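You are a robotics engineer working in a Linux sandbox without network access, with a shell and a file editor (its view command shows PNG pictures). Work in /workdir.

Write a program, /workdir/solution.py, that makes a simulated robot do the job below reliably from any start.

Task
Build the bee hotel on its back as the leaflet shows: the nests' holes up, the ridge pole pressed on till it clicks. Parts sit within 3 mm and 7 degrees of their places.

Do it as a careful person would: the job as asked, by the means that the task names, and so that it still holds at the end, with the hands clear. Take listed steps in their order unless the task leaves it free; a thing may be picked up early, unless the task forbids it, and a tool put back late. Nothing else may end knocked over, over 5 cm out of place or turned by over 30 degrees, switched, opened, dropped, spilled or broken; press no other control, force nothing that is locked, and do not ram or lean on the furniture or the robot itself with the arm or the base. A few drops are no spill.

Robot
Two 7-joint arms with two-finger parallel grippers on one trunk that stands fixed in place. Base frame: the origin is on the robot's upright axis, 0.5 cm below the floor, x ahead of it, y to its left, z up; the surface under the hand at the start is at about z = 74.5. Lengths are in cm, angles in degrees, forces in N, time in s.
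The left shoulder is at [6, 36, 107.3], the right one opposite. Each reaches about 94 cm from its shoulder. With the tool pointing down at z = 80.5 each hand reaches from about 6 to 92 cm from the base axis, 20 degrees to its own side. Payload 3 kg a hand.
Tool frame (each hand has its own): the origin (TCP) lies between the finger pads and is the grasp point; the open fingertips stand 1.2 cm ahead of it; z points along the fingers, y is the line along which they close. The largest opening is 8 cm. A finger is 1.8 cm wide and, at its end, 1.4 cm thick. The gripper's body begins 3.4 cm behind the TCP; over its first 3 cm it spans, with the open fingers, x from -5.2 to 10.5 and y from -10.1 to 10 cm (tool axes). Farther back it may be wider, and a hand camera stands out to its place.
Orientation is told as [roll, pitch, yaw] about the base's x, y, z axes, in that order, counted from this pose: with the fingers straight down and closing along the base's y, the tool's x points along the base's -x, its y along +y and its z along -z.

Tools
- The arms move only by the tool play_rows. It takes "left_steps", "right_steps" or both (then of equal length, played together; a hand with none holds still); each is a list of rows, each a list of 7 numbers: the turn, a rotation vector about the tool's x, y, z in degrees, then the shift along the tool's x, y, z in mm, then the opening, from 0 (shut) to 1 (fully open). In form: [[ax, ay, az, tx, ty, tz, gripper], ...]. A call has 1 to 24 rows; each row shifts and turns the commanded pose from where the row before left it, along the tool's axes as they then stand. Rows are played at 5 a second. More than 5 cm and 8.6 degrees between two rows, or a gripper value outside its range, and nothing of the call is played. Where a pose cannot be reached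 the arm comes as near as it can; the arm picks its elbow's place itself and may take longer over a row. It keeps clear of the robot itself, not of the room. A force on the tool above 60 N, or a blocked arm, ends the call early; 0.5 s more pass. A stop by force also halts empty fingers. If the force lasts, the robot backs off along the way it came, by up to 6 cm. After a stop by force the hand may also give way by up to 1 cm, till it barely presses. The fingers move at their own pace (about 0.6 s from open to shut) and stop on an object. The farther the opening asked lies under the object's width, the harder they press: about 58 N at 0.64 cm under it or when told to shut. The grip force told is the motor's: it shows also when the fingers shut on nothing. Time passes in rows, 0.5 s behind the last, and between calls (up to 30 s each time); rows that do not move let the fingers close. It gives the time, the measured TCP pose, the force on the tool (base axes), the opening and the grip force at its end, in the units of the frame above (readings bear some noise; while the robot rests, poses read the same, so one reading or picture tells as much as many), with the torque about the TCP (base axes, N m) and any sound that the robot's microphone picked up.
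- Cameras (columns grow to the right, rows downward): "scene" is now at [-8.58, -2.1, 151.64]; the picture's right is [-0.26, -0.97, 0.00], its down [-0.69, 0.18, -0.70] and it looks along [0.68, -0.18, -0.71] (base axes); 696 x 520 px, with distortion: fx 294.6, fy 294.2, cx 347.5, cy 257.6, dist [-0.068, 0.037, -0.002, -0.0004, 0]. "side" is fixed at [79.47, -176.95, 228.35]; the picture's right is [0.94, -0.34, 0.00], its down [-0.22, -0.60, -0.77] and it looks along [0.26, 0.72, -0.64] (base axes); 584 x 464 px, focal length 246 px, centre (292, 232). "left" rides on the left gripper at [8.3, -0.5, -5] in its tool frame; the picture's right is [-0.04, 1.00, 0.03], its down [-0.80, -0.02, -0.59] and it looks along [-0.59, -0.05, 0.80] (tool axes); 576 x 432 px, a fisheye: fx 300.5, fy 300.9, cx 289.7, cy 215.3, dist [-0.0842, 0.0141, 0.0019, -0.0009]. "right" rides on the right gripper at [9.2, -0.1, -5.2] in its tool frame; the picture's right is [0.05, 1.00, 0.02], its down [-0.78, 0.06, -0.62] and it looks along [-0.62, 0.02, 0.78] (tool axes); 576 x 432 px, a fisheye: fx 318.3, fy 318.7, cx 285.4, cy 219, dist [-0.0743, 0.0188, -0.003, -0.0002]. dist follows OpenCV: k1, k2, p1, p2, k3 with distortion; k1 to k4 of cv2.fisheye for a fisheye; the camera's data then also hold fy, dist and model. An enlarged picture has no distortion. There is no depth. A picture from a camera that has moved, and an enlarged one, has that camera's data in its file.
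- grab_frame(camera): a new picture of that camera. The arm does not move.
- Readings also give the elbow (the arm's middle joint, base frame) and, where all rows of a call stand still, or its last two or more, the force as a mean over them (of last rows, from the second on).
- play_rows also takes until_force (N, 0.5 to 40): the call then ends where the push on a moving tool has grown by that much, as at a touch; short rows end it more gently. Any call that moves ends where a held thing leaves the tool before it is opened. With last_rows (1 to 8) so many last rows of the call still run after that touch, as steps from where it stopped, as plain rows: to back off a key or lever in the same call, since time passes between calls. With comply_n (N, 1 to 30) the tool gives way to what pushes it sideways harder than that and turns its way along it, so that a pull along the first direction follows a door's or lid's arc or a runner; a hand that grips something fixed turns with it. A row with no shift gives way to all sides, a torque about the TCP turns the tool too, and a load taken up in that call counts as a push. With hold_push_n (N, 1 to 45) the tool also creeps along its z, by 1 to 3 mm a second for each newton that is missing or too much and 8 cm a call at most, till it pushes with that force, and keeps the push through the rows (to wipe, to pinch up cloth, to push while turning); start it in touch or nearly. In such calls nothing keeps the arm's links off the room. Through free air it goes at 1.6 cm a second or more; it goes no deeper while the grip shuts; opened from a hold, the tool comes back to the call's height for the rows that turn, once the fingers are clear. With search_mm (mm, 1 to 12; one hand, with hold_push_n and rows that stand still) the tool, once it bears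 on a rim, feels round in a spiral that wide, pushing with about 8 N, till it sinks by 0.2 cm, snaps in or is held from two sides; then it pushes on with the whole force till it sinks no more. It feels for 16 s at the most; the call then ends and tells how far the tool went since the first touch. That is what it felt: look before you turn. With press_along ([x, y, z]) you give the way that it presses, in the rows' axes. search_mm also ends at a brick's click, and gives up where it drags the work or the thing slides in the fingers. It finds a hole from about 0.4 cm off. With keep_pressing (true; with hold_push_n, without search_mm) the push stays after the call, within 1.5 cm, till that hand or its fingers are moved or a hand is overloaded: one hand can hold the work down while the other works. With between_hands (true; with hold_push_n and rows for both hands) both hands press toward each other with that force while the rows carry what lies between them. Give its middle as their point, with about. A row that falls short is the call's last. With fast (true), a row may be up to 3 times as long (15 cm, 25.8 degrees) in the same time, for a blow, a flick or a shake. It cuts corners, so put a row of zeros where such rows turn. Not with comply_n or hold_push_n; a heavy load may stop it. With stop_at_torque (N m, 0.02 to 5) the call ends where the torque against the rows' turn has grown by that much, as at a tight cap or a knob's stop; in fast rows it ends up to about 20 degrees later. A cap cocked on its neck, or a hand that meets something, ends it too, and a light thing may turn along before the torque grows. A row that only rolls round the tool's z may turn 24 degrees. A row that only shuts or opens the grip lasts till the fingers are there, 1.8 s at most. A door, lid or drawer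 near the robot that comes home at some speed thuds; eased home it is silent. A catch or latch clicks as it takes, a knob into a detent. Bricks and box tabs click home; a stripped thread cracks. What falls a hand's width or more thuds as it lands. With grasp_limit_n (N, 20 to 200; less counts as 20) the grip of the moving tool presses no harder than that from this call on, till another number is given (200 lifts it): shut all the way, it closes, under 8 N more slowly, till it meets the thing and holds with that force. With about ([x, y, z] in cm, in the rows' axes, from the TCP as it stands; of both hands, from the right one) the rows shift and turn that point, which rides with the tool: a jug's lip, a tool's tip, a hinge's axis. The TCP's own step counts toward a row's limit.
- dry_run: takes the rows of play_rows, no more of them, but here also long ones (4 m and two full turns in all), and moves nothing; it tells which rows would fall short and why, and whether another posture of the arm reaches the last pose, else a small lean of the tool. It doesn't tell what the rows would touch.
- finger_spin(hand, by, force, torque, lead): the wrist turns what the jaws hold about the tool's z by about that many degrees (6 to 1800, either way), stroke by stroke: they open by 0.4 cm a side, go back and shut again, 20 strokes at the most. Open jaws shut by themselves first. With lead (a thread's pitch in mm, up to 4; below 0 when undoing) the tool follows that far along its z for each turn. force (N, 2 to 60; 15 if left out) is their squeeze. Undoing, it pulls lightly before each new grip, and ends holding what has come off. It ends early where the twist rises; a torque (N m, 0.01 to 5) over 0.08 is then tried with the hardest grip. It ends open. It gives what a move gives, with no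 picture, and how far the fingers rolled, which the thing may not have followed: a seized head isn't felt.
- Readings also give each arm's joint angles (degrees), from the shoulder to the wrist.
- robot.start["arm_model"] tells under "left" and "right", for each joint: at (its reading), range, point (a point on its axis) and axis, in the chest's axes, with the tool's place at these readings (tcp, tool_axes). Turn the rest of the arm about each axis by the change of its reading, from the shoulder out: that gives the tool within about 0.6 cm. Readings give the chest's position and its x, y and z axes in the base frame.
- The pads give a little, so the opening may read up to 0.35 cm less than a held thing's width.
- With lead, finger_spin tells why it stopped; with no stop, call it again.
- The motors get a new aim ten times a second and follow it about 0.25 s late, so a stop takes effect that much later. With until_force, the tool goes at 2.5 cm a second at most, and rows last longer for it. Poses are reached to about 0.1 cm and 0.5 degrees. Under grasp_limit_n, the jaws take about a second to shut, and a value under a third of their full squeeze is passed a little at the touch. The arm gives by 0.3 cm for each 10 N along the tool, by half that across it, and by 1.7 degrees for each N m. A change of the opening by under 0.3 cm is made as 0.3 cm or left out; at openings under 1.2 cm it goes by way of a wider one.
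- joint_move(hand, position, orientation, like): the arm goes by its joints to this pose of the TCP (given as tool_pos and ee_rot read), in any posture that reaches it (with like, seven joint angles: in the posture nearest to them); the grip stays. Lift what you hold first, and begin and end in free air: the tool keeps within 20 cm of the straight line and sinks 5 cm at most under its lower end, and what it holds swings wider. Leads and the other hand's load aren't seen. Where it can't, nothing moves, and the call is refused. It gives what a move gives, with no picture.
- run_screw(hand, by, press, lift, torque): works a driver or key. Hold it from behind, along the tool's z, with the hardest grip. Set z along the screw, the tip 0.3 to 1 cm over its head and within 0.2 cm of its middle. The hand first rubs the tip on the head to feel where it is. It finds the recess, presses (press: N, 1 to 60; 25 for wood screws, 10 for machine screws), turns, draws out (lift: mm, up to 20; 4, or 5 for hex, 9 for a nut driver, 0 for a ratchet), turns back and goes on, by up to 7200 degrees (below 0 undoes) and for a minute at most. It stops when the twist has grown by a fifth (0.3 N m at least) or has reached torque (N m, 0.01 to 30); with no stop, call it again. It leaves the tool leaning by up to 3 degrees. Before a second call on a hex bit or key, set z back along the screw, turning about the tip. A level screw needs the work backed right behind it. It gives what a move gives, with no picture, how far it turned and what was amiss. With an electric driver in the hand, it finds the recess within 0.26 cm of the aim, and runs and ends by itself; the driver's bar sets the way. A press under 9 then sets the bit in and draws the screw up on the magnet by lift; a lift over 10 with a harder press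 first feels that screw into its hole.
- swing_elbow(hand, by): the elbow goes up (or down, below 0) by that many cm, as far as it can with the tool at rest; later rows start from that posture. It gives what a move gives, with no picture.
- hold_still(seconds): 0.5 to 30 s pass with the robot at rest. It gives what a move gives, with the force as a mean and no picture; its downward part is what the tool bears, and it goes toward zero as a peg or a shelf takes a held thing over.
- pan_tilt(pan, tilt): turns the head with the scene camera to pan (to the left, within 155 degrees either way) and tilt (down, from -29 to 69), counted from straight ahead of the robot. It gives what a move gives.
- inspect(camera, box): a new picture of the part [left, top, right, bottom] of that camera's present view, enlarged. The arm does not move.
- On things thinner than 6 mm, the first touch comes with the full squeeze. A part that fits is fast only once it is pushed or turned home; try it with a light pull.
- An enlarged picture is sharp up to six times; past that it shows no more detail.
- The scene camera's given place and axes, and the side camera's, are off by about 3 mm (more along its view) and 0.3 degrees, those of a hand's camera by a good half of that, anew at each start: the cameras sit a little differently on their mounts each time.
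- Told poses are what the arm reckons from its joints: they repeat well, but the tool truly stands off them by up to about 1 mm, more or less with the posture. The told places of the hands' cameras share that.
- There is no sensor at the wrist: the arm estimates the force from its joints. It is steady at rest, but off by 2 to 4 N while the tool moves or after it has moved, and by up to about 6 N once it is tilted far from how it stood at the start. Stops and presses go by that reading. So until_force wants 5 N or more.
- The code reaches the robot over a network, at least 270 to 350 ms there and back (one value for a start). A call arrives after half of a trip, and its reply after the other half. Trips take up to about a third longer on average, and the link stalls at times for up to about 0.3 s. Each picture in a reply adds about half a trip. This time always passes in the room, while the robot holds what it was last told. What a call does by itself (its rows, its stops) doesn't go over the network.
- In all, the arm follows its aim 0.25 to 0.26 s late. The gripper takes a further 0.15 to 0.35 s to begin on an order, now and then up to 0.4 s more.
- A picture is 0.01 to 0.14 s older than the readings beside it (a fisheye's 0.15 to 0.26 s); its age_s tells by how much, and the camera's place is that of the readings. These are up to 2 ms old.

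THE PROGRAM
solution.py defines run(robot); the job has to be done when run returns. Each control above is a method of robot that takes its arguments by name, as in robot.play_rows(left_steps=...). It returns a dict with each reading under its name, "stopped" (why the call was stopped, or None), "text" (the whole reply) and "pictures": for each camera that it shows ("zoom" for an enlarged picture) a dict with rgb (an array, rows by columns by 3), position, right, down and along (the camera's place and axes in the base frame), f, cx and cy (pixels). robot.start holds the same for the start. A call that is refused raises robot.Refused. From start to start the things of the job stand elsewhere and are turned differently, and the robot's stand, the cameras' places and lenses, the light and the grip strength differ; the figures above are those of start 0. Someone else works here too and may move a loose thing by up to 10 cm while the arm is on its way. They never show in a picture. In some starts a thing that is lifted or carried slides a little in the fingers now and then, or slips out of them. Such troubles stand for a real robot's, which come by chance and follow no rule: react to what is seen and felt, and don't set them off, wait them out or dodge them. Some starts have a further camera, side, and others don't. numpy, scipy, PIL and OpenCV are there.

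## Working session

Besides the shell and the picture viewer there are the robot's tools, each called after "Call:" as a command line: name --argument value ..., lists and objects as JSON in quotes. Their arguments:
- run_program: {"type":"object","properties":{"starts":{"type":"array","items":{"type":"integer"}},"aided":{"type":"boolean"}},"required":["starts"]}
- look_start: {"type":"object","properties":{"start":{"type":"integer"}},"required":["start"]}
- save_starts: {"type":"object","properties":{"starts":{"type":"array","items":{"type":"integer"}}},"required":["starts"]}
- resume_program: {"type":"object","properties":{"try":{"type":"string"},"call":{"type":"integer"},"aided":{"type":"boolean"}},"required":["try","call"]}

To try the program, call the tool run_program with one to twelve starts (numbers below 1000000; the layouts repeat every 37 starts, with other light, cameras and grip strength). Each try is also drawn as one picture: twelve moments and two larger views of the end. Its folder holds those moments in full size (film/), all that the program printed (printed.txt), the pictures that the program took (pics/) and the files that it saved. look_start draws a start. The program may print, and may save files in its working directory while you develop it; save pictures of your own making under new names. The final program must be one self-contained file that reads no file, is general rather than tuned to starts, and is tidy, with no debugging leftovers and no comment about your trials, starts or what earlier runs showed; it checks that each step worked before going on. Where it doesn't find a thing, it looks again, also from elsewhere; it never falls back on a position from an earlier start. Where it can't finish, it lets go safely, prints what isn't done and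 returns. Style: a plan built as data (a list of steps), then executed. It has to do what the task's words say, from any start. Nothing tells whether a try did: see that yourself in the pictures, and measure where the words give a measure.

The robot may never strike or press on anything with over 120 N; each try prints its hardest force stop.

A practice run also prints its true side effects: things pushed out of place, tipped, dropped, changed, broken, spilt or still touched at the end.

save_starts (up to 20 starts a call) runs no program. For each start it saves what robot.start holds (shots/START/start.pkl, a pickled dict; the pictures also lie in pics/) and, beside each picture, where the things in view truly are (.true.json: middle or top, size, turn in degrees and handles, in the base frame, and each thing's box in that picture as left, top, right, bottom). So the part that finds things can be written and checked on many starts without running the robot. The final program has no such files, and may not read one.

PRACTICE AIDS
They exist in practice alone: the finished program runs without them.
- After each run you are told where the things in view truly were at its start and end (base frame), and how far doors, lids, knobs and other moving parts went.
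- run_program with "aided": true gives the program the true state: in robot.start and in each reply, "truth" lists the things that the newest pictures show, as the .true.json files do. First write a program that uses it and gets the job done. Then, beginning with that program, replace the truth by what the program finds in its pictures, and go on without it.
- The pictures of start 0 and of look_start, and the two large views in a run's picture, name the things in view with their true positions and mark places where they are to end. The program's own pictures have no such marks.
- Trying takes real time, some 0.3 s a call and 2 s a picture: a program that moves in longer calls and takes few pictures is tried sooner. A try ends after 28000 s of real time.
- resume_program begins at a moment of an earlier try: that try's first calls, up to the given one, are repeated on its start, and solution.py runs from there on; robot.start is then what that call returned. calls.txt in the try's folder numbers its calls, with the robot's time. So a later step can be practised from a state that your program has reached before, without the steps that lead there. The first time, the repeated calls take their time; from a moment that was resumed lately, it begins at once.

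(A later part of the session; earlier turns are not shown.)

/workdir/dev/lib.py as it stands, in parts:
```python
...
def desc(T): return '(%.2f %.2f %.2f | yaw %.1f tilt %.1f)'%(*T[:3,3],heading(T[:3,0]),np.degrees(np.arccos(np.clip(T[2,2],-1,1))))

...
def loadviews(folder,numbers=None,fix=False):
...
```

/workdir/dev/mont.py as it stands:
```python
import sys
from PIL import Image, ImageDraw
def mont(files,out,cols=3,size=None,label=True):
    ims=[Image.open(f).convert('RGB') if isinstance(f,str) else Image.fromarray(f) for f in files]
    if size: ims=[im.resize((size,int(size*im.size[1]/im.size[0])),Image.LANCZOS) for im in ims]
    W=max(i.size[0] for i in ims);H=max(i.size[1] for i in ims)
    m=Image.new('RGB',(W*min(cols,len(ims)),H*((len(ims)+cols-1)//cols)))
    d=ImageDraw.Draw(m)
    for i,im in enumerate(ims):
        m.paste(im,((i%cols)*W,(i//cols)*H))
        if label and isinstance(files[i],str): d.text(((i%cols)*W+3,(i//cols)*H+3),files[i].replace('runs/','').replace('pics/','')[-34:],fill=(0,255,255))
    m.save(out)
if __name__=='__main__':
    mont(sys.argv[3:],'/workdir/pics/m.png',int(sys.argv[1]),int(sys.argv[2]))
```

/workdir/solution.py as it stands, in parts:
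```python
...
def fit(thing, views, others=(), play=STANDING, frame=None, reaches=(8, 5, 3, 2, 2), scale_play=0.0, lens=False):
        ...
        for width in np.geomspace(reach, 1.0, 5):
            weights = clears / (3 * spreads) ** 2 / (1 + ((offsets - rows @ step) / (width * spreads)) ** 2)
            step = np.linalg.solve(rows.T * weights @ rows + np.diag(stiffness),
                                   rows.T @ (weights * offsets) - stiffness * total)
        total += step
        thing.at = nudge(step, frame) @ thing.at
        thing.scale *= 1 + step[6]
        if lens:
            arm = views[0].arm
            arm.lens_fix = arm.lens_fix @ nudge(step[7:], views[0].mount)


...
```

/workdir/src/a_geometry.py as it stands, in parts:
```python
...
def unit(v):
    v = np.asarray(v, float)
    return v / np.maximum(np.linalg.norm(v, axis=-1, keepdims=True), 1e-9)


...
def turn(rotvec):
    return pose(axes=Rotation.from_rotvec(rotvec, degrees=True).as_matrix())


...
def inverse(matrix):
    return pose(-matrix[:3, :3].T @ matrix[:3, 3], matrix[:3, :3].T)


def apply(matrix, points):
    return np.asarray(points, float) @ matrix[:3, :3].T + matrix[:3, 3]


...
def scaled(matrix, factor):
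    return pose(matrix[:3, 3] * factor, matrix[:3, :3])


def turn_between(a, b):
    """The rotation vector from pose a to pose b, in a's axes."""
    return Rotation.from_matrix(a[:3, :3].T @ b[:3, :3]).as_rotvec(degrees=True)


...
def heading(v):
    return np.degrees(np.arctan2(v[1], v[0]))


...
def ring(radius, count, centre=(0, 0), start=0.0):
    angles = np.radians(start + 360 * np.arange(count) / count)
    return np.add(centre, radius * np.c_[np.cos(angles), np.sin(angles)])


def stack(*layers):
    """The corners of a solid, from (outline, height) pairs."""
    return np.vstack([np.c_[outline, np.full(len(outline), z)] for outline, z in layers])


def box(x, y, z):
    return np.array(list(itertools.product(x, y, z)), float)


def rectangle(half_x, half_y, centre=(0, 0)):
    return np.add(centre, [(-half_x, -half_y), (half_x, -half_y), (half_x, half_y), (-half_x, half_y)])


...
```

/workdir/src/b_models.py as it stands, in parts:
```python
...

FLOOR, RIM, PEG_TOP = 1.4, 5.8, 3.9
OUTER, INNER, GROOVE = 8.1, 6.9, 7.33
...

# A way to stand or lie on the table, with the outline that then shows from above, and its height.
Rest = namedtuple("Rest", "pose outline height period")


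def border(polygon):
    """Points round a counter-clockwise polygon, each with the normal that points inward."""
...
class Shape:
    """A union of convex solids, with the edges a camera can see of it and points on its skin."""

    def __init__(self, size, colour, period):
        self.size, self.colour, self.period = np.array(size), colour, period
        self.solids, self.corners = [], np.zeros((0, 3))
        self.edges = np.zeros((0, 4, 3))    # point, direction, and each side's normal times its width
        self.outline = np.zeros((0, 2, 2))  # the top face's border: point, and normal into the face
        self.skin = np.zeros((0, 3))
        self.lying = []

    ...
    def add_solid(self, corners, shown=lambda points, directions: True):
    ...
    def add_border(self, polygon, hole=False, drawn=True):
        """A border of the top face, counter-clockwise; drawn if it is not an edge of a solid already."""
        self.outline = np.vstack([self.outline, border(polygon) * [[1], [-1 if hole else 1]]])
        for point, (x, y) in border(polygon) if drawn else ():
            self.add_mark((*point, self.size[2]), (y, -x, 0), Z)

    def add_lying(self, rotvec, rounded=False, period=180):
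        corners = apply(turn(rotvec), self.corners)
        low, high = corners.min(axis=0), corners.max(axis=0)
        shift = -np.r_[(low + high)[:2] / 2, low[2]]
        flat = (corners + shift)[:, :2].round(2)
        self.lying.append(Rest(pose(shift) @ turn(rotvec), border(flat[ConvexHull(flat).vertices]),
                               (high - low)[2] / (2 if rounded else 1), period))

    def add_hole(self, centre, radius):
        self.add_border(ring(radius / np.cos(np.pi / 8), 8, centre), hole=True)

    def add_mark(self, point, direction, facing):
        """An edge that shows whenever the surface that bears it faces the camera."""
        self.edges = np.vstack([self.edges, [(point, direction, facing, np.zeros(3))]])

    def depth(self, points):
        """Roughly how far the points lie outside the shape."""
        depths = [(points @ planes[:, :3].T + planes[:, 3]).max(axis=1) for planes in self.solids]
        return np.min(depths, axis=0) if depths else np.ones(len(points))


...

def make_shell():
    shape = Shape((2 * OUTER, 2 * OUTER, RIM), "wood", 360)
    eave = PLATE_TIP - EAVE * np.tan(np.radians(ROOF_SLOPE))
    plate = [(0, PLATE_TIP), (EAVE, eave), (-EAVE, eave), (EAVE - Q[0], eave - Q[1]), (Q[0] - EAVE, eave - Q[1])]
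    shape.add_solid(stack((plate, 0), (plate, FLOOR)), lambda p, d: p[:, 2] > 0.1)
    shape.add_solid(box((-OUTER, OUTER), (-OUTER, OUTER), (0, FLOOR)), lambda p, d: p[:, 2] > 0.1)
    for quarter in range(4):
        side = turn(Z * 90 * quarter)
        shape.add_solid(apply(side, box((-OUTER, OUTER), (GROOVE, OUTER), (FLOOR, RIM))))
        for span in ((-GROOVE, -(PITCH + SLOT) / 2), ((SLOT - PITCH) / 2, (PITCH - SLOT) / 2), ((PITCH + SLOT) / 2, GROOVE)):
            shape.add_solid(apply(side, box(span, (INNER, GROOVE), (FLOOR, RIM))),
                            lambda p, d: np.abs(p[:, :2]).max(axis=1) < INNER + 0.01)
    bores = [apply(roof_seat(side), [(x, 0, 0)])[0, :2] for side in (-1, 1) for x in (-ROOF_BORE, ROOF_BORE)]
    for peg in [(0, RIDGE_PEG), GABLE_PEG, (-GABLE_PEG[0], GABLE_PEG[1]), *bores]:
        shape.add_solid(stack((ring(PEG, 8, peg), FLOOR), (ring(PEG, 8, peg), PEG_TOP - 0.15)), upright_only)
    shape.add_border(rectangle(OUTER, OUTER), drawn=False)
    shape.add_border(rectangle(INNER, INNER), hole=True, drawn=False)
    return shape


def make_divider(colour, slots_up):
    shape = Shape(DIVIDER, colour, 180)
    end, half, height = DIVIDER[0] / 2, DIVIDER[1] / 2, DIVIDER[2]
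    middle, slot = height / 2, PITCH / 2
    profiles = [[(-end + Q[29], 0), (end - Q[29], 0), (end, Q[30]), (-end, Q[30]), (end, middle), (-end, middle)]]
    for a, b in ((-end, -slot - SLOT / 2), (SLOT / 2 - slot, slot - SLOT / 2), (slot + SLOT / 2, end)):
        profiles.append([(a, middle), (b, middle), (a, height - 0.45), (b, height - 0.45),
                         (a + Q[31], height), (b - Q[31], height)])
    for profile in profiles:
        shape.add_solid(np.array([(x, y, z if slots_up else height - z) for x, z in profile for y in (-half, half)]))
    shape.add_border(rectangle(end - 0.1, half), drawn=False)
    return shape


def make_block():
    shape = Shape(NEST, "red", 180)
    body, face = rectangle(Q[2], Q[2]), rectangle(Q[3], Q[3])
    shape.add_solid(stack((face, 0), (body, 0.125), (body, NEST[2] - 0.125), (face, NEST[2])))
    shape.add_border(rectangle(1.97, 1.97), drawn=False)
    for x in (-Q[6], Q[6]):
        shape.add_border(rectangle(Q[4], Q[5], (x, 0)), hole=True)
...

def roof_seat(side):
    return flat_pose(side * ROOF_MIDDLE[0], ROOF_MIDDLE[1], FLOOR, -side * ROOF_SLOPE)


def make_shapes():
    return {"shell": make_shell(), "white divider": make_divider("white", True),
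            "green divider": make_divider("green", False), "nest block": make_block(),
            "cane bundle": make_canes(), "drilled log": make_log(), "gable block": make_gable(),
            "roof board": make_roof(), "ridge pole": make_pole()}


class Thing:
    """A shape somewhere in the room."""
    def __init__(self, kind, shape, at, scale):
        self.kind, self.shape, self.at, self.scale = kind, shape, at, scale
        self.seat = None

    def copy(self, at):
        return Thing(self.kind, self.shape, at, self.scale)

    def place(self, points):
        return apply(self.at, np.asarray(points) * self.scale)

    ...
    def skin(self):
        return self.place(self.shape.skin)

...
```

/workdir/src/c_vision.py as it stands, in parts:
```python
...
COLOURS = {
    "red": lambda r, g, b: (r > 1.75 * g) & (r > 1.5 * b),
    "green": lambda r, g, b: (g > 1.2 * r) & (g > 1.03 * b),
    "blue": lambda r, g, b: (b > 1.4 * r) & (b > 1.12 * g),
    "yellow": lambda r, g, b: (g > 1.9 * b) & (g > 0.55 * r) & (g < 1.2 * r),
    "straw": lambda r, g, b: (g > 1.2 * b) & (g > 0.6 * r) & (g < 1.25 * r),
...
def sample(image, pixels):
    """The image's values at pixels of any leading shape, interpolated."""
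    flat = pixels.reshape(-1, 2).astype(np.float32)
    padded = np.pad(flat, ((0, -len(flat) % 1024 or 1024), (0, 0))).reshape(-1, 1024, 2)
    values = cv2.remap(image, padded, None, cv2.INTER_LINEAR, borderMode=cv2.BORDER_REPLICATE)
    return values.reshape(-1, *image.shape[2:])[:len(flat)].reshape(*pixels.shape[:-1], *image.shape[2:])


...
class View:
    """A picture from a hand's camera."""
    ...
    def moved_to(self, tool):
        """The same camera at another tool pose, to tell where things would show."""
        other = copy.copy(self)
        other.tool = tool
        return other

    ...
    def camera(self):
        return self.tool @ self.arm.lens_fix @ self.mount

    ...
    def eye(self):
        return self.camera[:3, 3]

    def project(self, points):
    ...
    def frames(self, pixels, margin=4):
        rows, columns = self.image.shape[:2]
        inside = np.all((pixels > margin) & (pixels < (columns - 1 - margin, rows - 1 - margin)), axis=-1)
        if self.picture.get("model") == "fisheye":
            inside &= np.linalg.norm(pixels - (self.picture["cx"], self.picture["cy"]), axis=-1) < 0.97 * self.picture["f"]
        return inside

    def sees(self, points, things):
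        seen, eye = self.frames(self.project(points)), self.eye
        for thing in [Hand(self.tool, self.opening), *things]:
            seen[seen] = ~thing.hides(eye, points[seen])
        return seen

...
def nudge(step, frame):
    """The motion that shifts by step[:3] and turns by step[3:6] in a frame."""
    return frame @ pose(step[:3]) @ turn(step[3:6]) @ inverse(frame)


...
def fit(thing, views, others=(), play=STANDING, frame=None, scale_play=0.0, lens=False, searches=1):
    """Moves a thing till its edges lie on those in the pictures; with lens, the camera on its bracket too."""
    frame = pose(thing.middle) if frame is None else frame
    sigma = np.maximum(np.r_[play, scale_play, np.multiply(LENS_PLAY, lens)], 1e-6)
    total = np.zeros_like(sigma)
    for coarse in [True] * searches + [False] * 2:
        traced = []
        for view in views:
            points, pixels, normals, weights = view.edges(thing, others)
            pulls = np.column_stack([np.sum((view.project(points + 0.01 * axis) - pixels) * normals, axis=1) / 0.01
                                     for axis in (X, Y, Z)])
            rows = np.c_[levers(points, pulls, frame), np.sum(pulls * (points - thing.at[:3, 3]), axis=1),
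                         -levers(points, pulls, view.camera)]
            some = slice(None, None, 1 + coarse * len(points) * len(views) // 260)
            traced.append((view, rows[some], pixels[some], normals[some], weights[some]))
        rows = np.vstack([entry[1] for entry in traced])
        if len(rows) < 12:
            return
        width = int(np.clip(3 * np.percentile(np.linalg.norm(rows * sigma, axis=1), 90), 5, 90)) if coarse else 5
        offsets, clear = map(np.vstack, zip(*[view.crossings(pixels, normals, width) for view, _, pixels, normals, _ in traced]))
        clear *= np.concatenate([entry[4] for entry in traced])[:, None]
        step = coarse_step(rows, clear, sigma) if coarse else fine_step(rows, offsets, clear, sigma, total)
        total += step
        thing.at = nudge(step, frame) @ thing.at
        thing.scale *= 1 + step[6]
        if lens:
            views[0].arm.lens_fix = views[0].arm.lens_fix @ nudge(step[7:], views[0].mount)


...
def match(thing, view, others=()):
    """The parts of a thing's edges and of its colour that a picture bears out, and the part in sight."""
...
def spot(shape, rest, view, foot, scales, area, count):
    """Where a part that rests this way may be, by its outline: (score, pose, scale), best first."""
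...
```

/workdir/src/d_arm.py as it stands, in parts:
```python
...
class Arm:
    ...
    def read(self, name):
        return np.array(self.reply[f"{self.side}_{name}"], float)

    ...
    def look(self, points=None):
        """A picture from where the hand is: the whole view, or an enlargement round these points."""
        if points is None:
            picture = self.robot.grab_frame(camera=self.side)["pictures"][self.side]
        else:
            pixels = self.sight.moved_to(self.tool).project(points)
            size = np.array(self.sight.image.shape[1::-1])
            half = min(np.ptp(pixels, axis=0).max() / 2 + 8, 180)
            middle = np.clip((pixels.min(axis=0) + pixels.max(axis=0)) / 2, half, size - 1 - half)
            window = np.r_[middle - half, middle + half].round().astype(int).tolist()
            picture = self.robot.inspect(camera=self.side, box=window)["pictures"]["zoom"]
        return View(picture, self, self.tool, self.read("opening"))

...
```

View /workdir/pics/m.png

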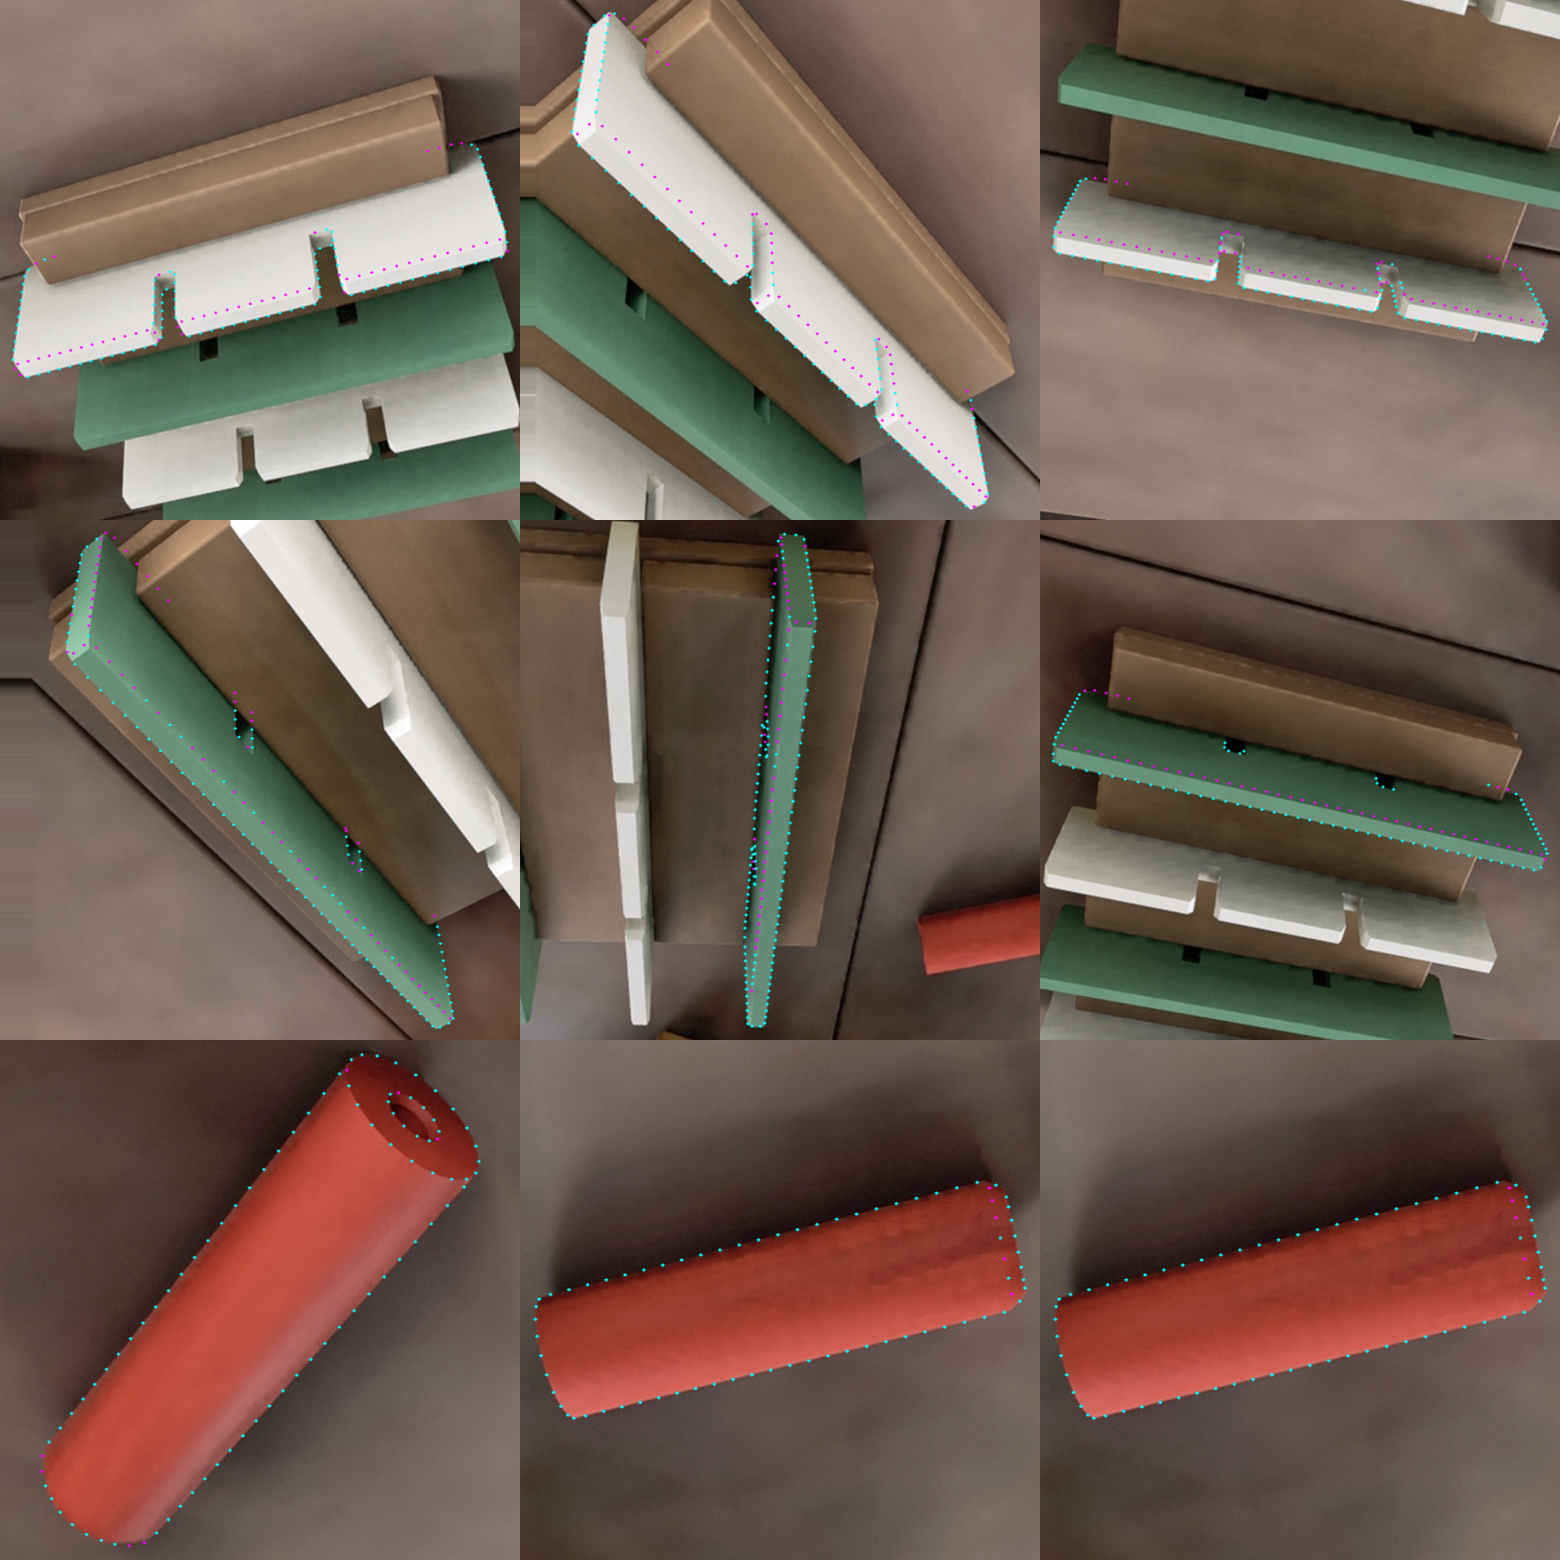

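```bash
cd /workdir && python3 - <<'E'
s=open('src/b_models.py').read()
a=s.index("FLOOR, RIM"); b=s.index("# A way to stand")
s=s[:a]+'''FLOOR, RIM, PEG_TOP = 1.4, 5.8, 4.0
OUTER, INNER, GROOVE = 8.1, 6.9, 7.31
PITCH, SLOT = 4.8, 0.66
DIVIDER = (14.5, 0.6, 4.4)
NEST = (3.96, 3.96, 6.4)
GABLE = (14.4, 4.1, 4.4)
ROOF = (11.0, 1.4, 7.5)
POLE = (2.2, 2.2, 8.3)
GABLE_PEG, GABLE_BORE = (2.6, 9.42), -0.81
ROOF_MIDDLE, ROOF_BORE, ROOF_SLOPE = (5.845, 10.46), 3.2, 32.0
RIDGE_PEG, POLE_BORE = 13.74, 0.42
PLATE_TIP, EAVE = 15.11, 10.9
RACK_FLOOR, RACK_TOP = 0.8, 2.4


'''+s[b:]
a=s.index("def make_shell"); b=s.index("def roof_seat")
s=s[:a]+'''def make_shell():
    shape = Shape((2 * OUTER, 2 * OUTER, RIM), "wood", 90)
    eave = PLATE_TIP - EAVE * np.tan(np.radians(ROOF_SLOPE))
    plate = [(0, PLATE_TIP), (EAVE, eave), (-EAVE, eave), (EAVE - 0.75, eave - 1.3), (0.75 - EAVE, eave - 1.3)]
    shape.add_solid(stack((plate, 0), (plate, FLOOR)), lambda p, d: p[:, 2] > 0.1)
    shape.add_solid(box((-OUTER, OUTER), (-OUTER, OUTER), (0, FLOOR)), lambda p, d: p[:, 2] > 0.1)
    for quarter in range(4):
        side = turn(Z * 90 * quarter)
        shape.add_solid(apply(side, box((-OUTER, OUTER), (GROOVE, OUTER), (FLOOR, RIM))))
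        for span in between_slots(GROOVE):
            shape.add_solid(apply(side, box(span, (INNER, GROOVE), (FLOOR, RIM))),
                            lambda p, d: np.abs(p[:, :2]).max(axis=1) < INNER + 0.01)
        shape.clamps.append(Clamp(side[:2, 0] * (INNER + OUTER) / 2, 90 * quarter, OUTER - INNER))
    bores = [apply(roof_seat(side), [(x, 0, 0)])[0, :2] for side in (-1, 1) for x in (-ROOF_BORE, ROOF_BORE)]
    for peg in [(0, RIDGE_PEG), GABLE_PEG, (-GABLE_PEG[0], GABLE_PEG[1]), *bores]:
        shape.add_solid(stack((ring(0.31, 8, peg), FLOOR), (ring(0.31, 8, peg), PEG_TOP - 0.15)), upright_only)
    shape.add_border(rectangle(OUTER, OUTER), drawn=False)
    shape.add_border(rectangle(INNER, INNER), hole=True, drawn=False)
    return shape


def between_slots(end):
    near, far = (PITCH - SLOT) / 2, (PITCH + SLOT) / 2
    return (-end, -far), (-near, near), (far, end)


def make_divider(colour, slots_up):
    shape = Shape(DIVIDER, colour, 180, [Clamp((0, 0), 90, DIVIDER[1])])
    end, half, height = DIVIDER[0] / 2, DIVIDER[1] / 2, DIVIDER[2]
    middle = height / 2
    profiles = [[(0.1 - end, 0), (end - 0.1, 0), (end, 0.35), (-end, 0.35), (end, middle), (-end, middle)]]
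    profiles += [[(a, middle), (b, middle), (a, height - 0.4), (b, height - 0.4), (a + 0.15, height), (b - 0.15, height)]
                 for a, b in between_slots(end)]
    for profile in profiles:
        shape.add_solid(np.array([(x, y, z if slots_up else height - z) for x, z in profile for y in (-half, half)]))
    shape.add_border(rectangle(end - 0.1, half), drawn=False)
    return shape


def make_block():
    shape = Shape(NEST, "red", 180, [Clamp((0, 0), yaw, 4.0) for yaw in (0, 90)])
    body, face = rectangle(2.01, 2.01), rectangle(1.91, 1.91)
    shape.add_solid(stack((face, 0), (body, 0.11), (body, NEST[2] - 0.11), (face, NEST[2])))
    shape.add_border(rectangle(1.97, 1.97), drawn=False)
    for x in (-0.9, 0.9):
        shape.add_border(rectangle(0.245, 1.3, (x, 0)), hole=True)
    return shape


def make_canes():
    shape = Shape(NEST, "straw", 60, [Clamp((0, 0), yaw, 3.9) for yaw in range(15, 180, 30)])
    body = ring(NEST[0] / 2, 12)
    shape.add_solid(stack((body, 0), (body, NEST[2])), upright_only)
    for centre in [(0, 0), *ring(0.795, 6), *ring(1.56, 12)]:
        shape.add_hole(centre, 0.26)
    for x, y in body:
        shape.add_mark((x, y, 0), unit((-y, x, 0)), unit((x, y, -0.4)))
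    return shape


def make_log():
    shape = Shape(NEST, "wood", 60, [Clamp((0, 0), yaw, 3.9) for yaw in range(15, 180, 30)])
    body, face = ring(1.96, 24), ring(1.81, 24)
    shape.add_solid(stack((face, 0), (body, 0.13), (body, NEST[2] - 0.13), (face, NEST[2])),
                    lambda p, d: p[:, 2] < NEST[2] - 0.5)
    shape.add_border(face)
    shape.add_hole((0, 0), 0.34)
    for centre in ring(1.1, 6):
        shape.add_hole(centre, 0.26)
    return shape


def make_gable():
    """The gable is gripped off its middle, where the inner finger finds room between two nests."""
    shape = Shape(GABLE, "yellow", 360, [Clamp((side * PITCH / 2, -0.2), 90, 3.7) for side in (-1, 1)])
    end, half = GABLE[0] / 2, GABLE[1] / 2
    face = np.array([(-end, -half), (end, -half), (end, 0.38 - half), (0.78, half), (-0.78, half), (-end, 0.38 - half)])
    shape.add_solid(stack((face, 0), (face, GABLE[2])))
    shape.add_border(face, drawn=False)
    for x, y, radius in ((-GABLE_PEG[0], GABLE_BORE, 0.32), (GABLE_PEG[0], GABLE_BORE, 0.42), (0, -0.81, 0.35),
                         (0, 0.8, 0.35), (-1.3, 0, 0.25), (1.3, 0, 0.25), (-4.21, -1.21, 0.25), (4.21, -1.21, 0.25)):
        shape.add_hole((x, y), radius)
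    return shape


def make_roof():
    shape = Shape(ROOF, "blue", 180, [Clamp((0, 0), 90, ROOF[1])])
    face = rectangle(ROOF[0] / 2, ROOF[1] / 2)
    shape.add_solid(stack((face, 0), (face, ROOF[2])))
    shape.add_border(face, drawn=False)
    for x in (-ROOF_BORE, ROOF_BORE):
        shape.add_hole((x, 0), 0.35)
    return shape


def make_pole():
    shape = Shape(POLE, "red", 15, [Clamp((0, 0), yaw, POLE[0]) for yaw in range(0, 180, 30)])
    body = ring(POLE[0] / 2 + 0.01, 20)
    shape.add_solid(stack((body, 0), (body, POLE[2] - 0.24), (ring(POLE[0] / 2 - 0.24, 20), POLE[2])))
    shape.add_border(body, drawn=False)
    for x, y in ring(POLE_BORE, 12):
        shape.add_mark((x, y, 0), unit((-y, x, 0)), -Z)
    shape.add_lying(Y * 90, rounded=True)
    return shape


def make_cheeks(size):
    """The piece of a rack that holds a board of this size, in the board's frame."""
    shape = Shape((0.82 * size[0], size[1] + 4.4, RACK_TOP), "wood", 180)
    for side in (-1, 1):
        across = side * (size[1] / 2 + np.array([0.1, 2.2]))
        shape.add_solid(box(shape.size[0] * np.array([-0.5, 0.5]), across, (-RACK_FLOOR, RACK_TOP - RACK_FLOOR)))
    return shape


'''+s[b:]
s=s.replace('''Rest = namedtuple("Rest", "pose outline height period")
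''','''Rest = namedtuple("Rest", "pose outline height period")
# A place to grip a part: its middle as seen from above, the heading of the jaws' line, and the width.
Clamp = namedtuple("Clamp", "middle yaw width")
''')
s=s.replace('''    def __init__(self, size, colour, period):
        self.size, self.colour, self.period = np.array(size), colour, period
''','''    def __init__(self, size, colour, period, clamps=()):
        self.size, self.colour, self.period, self.clamps = np.array(size), colour, period, list(clamps)
''')
s=s.replace('''        self.seat = None
''','''        self.seat = None    # where it sits in the shell's frame, once it is built in
        self.rack = None    # the piece of a rack that it was found in
''')
open('src/b_models.py','w').write(s)

s=open('src/c_vision.py').read()
s=s.replace("return self.tool @ self.arm.lens_fix @ self.mount","return self.tool @ self.mount @ self.arm.lens_fix")
s=s.replace("views[0].arm.lens_fix = views[0].arm.lens_fix @ nudge(step[7:], views[0].mount)","arm.lens_fix = arm.lens_fix @ nudge(step[7:], np.eye(4))")
s=s.replace('''    total = np.zeros_like(sigma)
    for coarse''','''    arm = views[0].arm
    total = lens * np.r_[np.zeros(7), arm.lens_fix[:3, 3], turn_between(np.eye(4), arm.lens_fix)]
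    for coarse''')
open('src/c_vision.py','w').write(s)

s=open('src/d_arm.py').read()
a=s.index('''        """A picture from where'''); b=s.index("        return View(picture")
s=s[:a]+'''        """A picture from where the hand is: the whole view, or an enlargement round these points."""
        if points is None:
            picture = self.robot.grab_frame(camera=self.side)["pictures"][self.side]
        else:
            pixels = self.sight.moved_to(self.tool).project(points)
            size = np.array(self.sight.image.shape[1::-1])
            half = np.clip(np.ptp(pixels, axis=0).max() / 2 + 8, 50, 180)
            middle = np.clip((pixels.min(axis=0) + pixels.max(axis=0)) / 2, half, size - 1 - half)
            window = np.r_[middle - half, middle + half].round().astype(int).tolist()
            picture = self.robot.inspect(camera=self.side, box=window)["pictures"]["zoom"]
'''+s[b:]
open('src/d_arm.py','w').write(s)
E
cat > src/e_bench.py <<'E'
# ---------------------------------------------------------------------------- what is on the table

KIT = {"drilled log": 4, "cane bundle": 4, "nest block": 1, "gable block": 1, "roof board": 2,
       "green divider": 2, "white divider": 2, "ridge pole": 1}
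RACKED = ("white divider", "green divider", "roof board")
USUAL_TABLE = 74.3
WORK_AREA = np.array([(32.0, -84.0), (102.0, 76.0)])


def grid(area, spacing, heights):
    return box(*(np.arange(low, high, spacing) for low, high in area.T), heights)


def area_seen(view, height):
    points = grid(WORK_AREA, 2.0, [height])
    points = points[view.frames(view.project(points)) & (unit(view.eye - points)[:, 2] > 0.5), :2]
    return np.array([points.min(axis=0) - 3, points.max(axis=0) + 3]) if len(points) else WORK_AREA / 9


def belief(found):
    """How well a picture bears a thing out; SURE and more means that it is there."""
    return found.edges * min(1.0, 0.3 + found.colour)


SURE = 0.42


class Bench:
    """What is known of the table and the things on it."""

    def __init__(self):
        self.shapes = make_shapes()
        self.cheeks = {kind: make_cheeks(self.shapes[kind].size) for kind in RACKED}
        self.table, self.shell = USUAL_TABLE, None
        self.parts, self.racks = [], []
        self.leaflet = np.zeros((0, 3))
        self.footprints = np.zeros((0, 2))    # points that are known to be on the table

    def things(self, but=None):
        return [thing for thing in [self.shell, *self.parts, *self.racks] if thing and thing is not but]

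    def loose(self, kind):
        return [part for part in self.parts if part.kind == kind and part.seat is None]

    def missing(self):
        counts = {kind: count - sum(part.kind == kind for part in self.parts) for kind, count in KIT.items()}
        return {kind: count for kind, count in counts.items() if count}

    def in_shell(self, seat):
        return self.shell.at @ scaled(seat, self.shell.scale)

    def shift_shell(self, at):
        self.shell.at = at
        for part in self.parts:
            if part.seat is not None:
                part.at = self.in_shell(part.seat)

    def add(self, part):
        self.parts.append(part)
        self.racks += [part.rack] if part.rack else []
        self.footprints = np.vstack([self.footprints, part.place(part.shape.corners)[:, :2]])

    def forget(self, part):
        self.parts.remove(part)
        self.racks = [rack for rack in self.racks if rack is not part.rack]

    def find_leaflet(self, views):
        """Keeps as the leaflet all places that look like its white sheet from every side."""
        cells = grid(np.array([(50.0, -80.0), (116.0, 80.0)]), 1.5, self.table + np.arange(1, 32, 1.5))
        white, other = np.zeros((2, len(cells)))
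        for view in views:
            pale = view.image.min(axis=2)
            sheet = COLOURS["white"](*view.image.transpose(2, 0, 1)) & (pale > 0.55 * np.percentile(pale, 99.5))
            sheet = ndimage.binary_fill_holes(cv2.morphologyEx(sheet.astype(np.uint8), cv2.MORPH_CLOSE, np.ones((9, 9))))
            seen = view.sees(cells, [])
            on = sample(sheet.astype(np.float32), view.project(cells)) > 0.5
            white, other = white + (seen & on), other + (seen & ~on)
        solid = ((white >= 3) & (white >= 4 * other)).reshape([len(set(axis)) for axis in cells.T])
        labels, count = ndimage.label(ndimage.binary_opening(solid, np.ones((2, 2, 2))))
        if count:
            self.leaflet = cells[labels.ravel() == 1 + np.bincount(labels[..., 0].ravel(), minlength=2)[1:].argmax()]

    def find_shell(self, views):
        shape, best = self.shapes["shell"], (SURE, None)
        scales = (self.shell.scale,) if self.shell else (0.88, 0.92, 0.96, 1.0, 1.04, 1.08)
        spots = [(*found, view) for view in views
                 for found in spot(shape, shape.upright, view, self.table, scales, area_seen(view, self.table + RIM), 2)]
        for (_, at, scale, view), quarter in itertools.product(sorted(spots, key=lambda found: -found[0])[:3], range(4)):
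            shell = Thing("shell", shape, at @ turn(Z * 90 * quarter), scale)
            built = [part.copy(shell.at @ scaled(part.seat, scale)) for part in self.parts if part.seat is not None]
            fit(shell, [view], built, scale_play=0.0 if self.shell else 0.02)
            found = [match(thing, view, [other for other in [shell, *built] if other is not thing]) for thing in [shell, *built[-1:]]]
            if found[0].share > 0.85 or built:
                best = max(best, (np.mean([belief(one) for one in found]), shell), key=lambda entry: entry[0])
        if best[1]:
            self.shell = self.shell or best[1]
            self.shift_shell(best[1].at)
        return bool(best[1])

    def sightings(self, kind, view):
        """What may be parts of this kind in a picture, each with its belief."""
        shape, scale = self.shapes[kind], self.shell.scale
        rests = [(rest, 0) for rest in shape.lying] + [(shape.upright, RACK_FLOOR * scale * (kind in RACKED))]
        for rest, raised in rests:
            area = area_seen(view, self.table + rest.height)
            for score, at, _ in spot(shape, rest, view, self.table + raised, (scale,), area, KIT[kind] + 3):
                part = Thing(kind, shape, at, scale)
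                if not self.taken(part):
                    part.rack = Thing("rack", self.cheeks[kind], at, scale) if raised else None
                    others = self.things() + ([part.rack] if raised else [])
                    fit(part, [view], others)
                    found = match(part, view, others)
                    if found.share > 0.4 and belief(found) > SURE:
                        yield score * belief(found), part

    def taken(self, part):
        """Whether the room that a part would take up is that of something known."""
        core = part.middle + 0.7 * (part.skin[::7] - part.middle)
        return any((thing.shape.depth(apply(inverse(thing.at), core) / thing.scale) < 0.15).mean() > 0.05
                   for thing in [self.shell, *self.parts] if np.linalg.norm(thing.middle - part.middle) < 23)

    def find_parts(self, views):
        """Adds those of the missing parts that the pictures show."""
        for kind in self.missing():
            sightings = [found for view in views for found in self.sightings(kind, view)]
            for _, part in sorted(sightings, key=lambda found: -found[0]):
                if kind in self.missing() and not self.taken(part):
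                    self.add(part)

    def cloud(self, but=None):
        """Points on everything that stands on the table."""
        return np.vstack([self.leaflet, *(thing.skin for thing in self.things(but))])


E
cd dev && cat > t5.py <<'E'
from lib import *
V,A=loadviews('/workdir/runs/008_start0'); W=[v for v in V if v.tag=='wide']; V=[v for v in V if v.tag=='survey']
B=Bench(); t0=time.time(); B.find_leaflet(W); print(time.time()-t0,len(B.leaflet),B.leaflet.min(0),B.leaflet.max(0))
for z in np.unique(B.leaflet[:,2])[::2]: p=B.leaflet[(B.leaflet[:,2]==z)&(abs(B.leaflet[:,1]+20)<1)]; print(z,p[:,0].min(initial=999),end='; ')
t0=time.time(); print(B.find_shell(V),desc(B.shell.at),B.shell.scale,time.time()-t0)
B.table=74.55; B.shell.scale=1.0047
for kind in KIT:
    t0=time.time(); s=sorted([f for v in V for f in B.sightings(kind,v)],key=lambda f:-f[0]); print(kind,'%.1f'%(time.time()-t0),' '.join('%.2f(%.0f,%.0f)'%(a,*p.middle[:2]) for a,p in s))
out=[]
for v in W:
    im=np.array(v.picture['rgb']); px=v.project(B.leaflet); px=px[v.frames(px)].astype(int); im[px[:,1],px[:,0]]=(255,0,0); out.append(im)
mont(out,'/workdir/pics/m.png',4,480)
E
python3 t5.py
```

```text
1.1016919612884521 8040 [ 72.5 -51.5  75.3] [114.5  -8.  105.3]
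75.3 89.0; 78.3 87.5; 81.3 87.5; 84.3 89.0; 87.3 80.0; 90.3 78.5; 93.3 77.0; 96.3 81.5; 99.3 75.5; 102.3 84.5; 105.3 83.0; True (68.38 -27.02 74.31 | yaw 100.1 tilt 0.0) 1.0184959970078673 2.9949309825897217
drilled log 2.8 0.62(58,-43) 0.61(64,-54) 0.59(64,-54) 0.58(64,-54) 0.56(45,-64) 0.55(58,-43) 0.52(45,-29) 0.51(58,-43) 0.50(45,-29)
cane bundle 2.5 0.41(74,-49) 0.38(49,-13) 0.37(74,-49) 0.36(51,-36) 0.36(56,-56) 0.34(74,-49) 0.33(51,-37) 0.30(56,-56) 0.26(48,-14)
nest block 4.3 0.59(47,-46) 0.56(47,-46)
gable block 3.7 0.74(80,12) 0.65(80,11) 0.64(80,11) 0.57(80,11) 0.57(80,12)
roof board 1.7 0.62(65,14) 0.58(65,14) 0.56(60,16) 0.54(65,14) 0.52(65,14) 0.50(60,16) 0.43(60,16) 0.17(62,19)
green divider 2.4 0.63(57,-1) 0.62(58,-0) 0.59(58,-0) 0.57(61,-2) 0.57(61,-2) 0.55(61,-2) 0.49(58,0) 0.48(61,-2) 0.31(103,-76) 0.22(55,-7) 0.21(61,-2) 0.19(60,7)
white divider 2.8 0.64(50,3) 0.59(54,1) 0.58(54,2) 0.55(54,1) 0.48(50,2) 0.31(36,-19) 0.28(43,-5) 0.28(91,-50) 0.26(91,-6) 0.26(92,-5)
ridge pole 2.8 0.80(72,-7) 0.69(72,-7) 0.64(72,-7) 0.63(71,-7) 0.57(71,-7) 0.33(41,46) 0.30(41,31) 0.30(37,44) 0.28(37,29) 0.27(40,11) 0.26(37,14) 0.25(39,-4) 0.20(56,71)
```

View /workdir/pics/m.png

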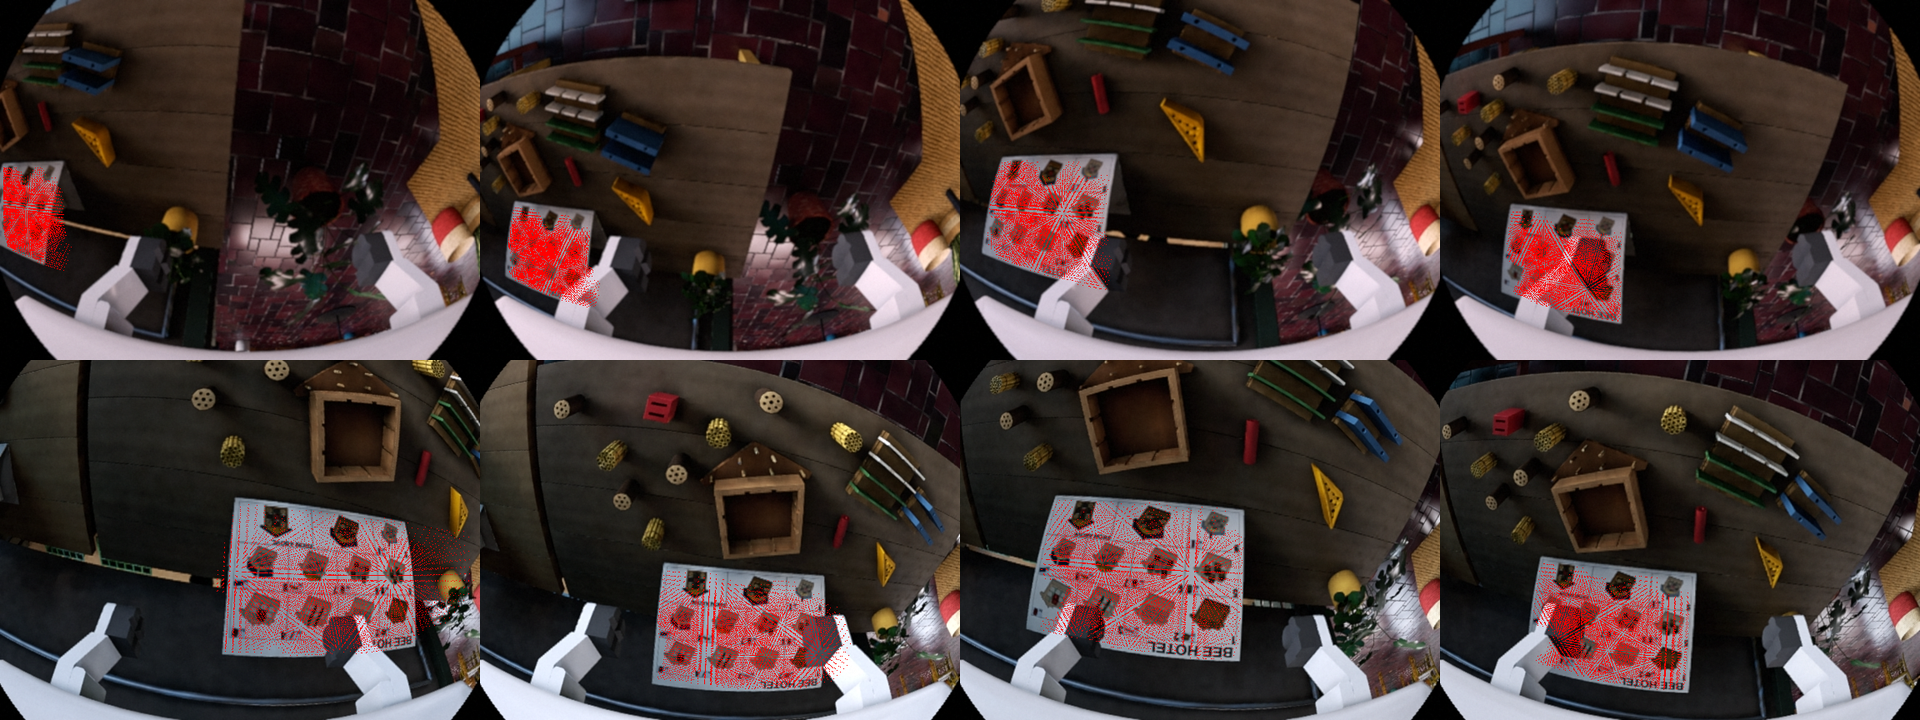

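```bash
cd /workdir/dev && cat > t6.py <<'E'
from lib import *
from scipy.optimize import least_squares
V,A=loadviews('/workdir/runs/008_start0'); W=[v for v in V if v.tag=='wide']
def tri(*obs):
    f=lambda p: np.concatenate([W[i].project(p)-np.array([u%480,v%360])*1.2 for i,u,v in obs]); r=least_squares(f,[85,-30,80.]); print(r.x,np.abs(r.fun).max()); return r.x
a=tri((4,235,498),(5,664,563),(6,1056,496),(7,1539,558),(3,1511,205),(2,1004,157))
b=tri((4,406,522),(5,825,576),(6,1243,516),(7,1696,573),(3,1626,209),(2,1117,154))
c=tri((4,223,654),(5,652,685),(6,1023,634),(7,1519,683),(3,1498,293),(2,982,256))
d=tri((5,819,693),(6,1238,661),(7,1686,691),(3,1620,323))
print(np.linalg.norm(a-b),np.linalg.norm(c-d),c-a,d-b,heading(b-a))
E
python3 t6.py
```

```text
[ 84.67 -48.24  75.42] 2.2351635699510553
[86.52 -6.17 75.53] 7.997480290390342
[ 98.69 -48.65 103.18] 17.16138022168201
[101.4   -7.33 101.85] 6.1908362307662514
42.10626138781757 41.42685097139945 [14.01 -0.41 27.76] [14.88 -1.16 26.32] 87.48203574275894
```

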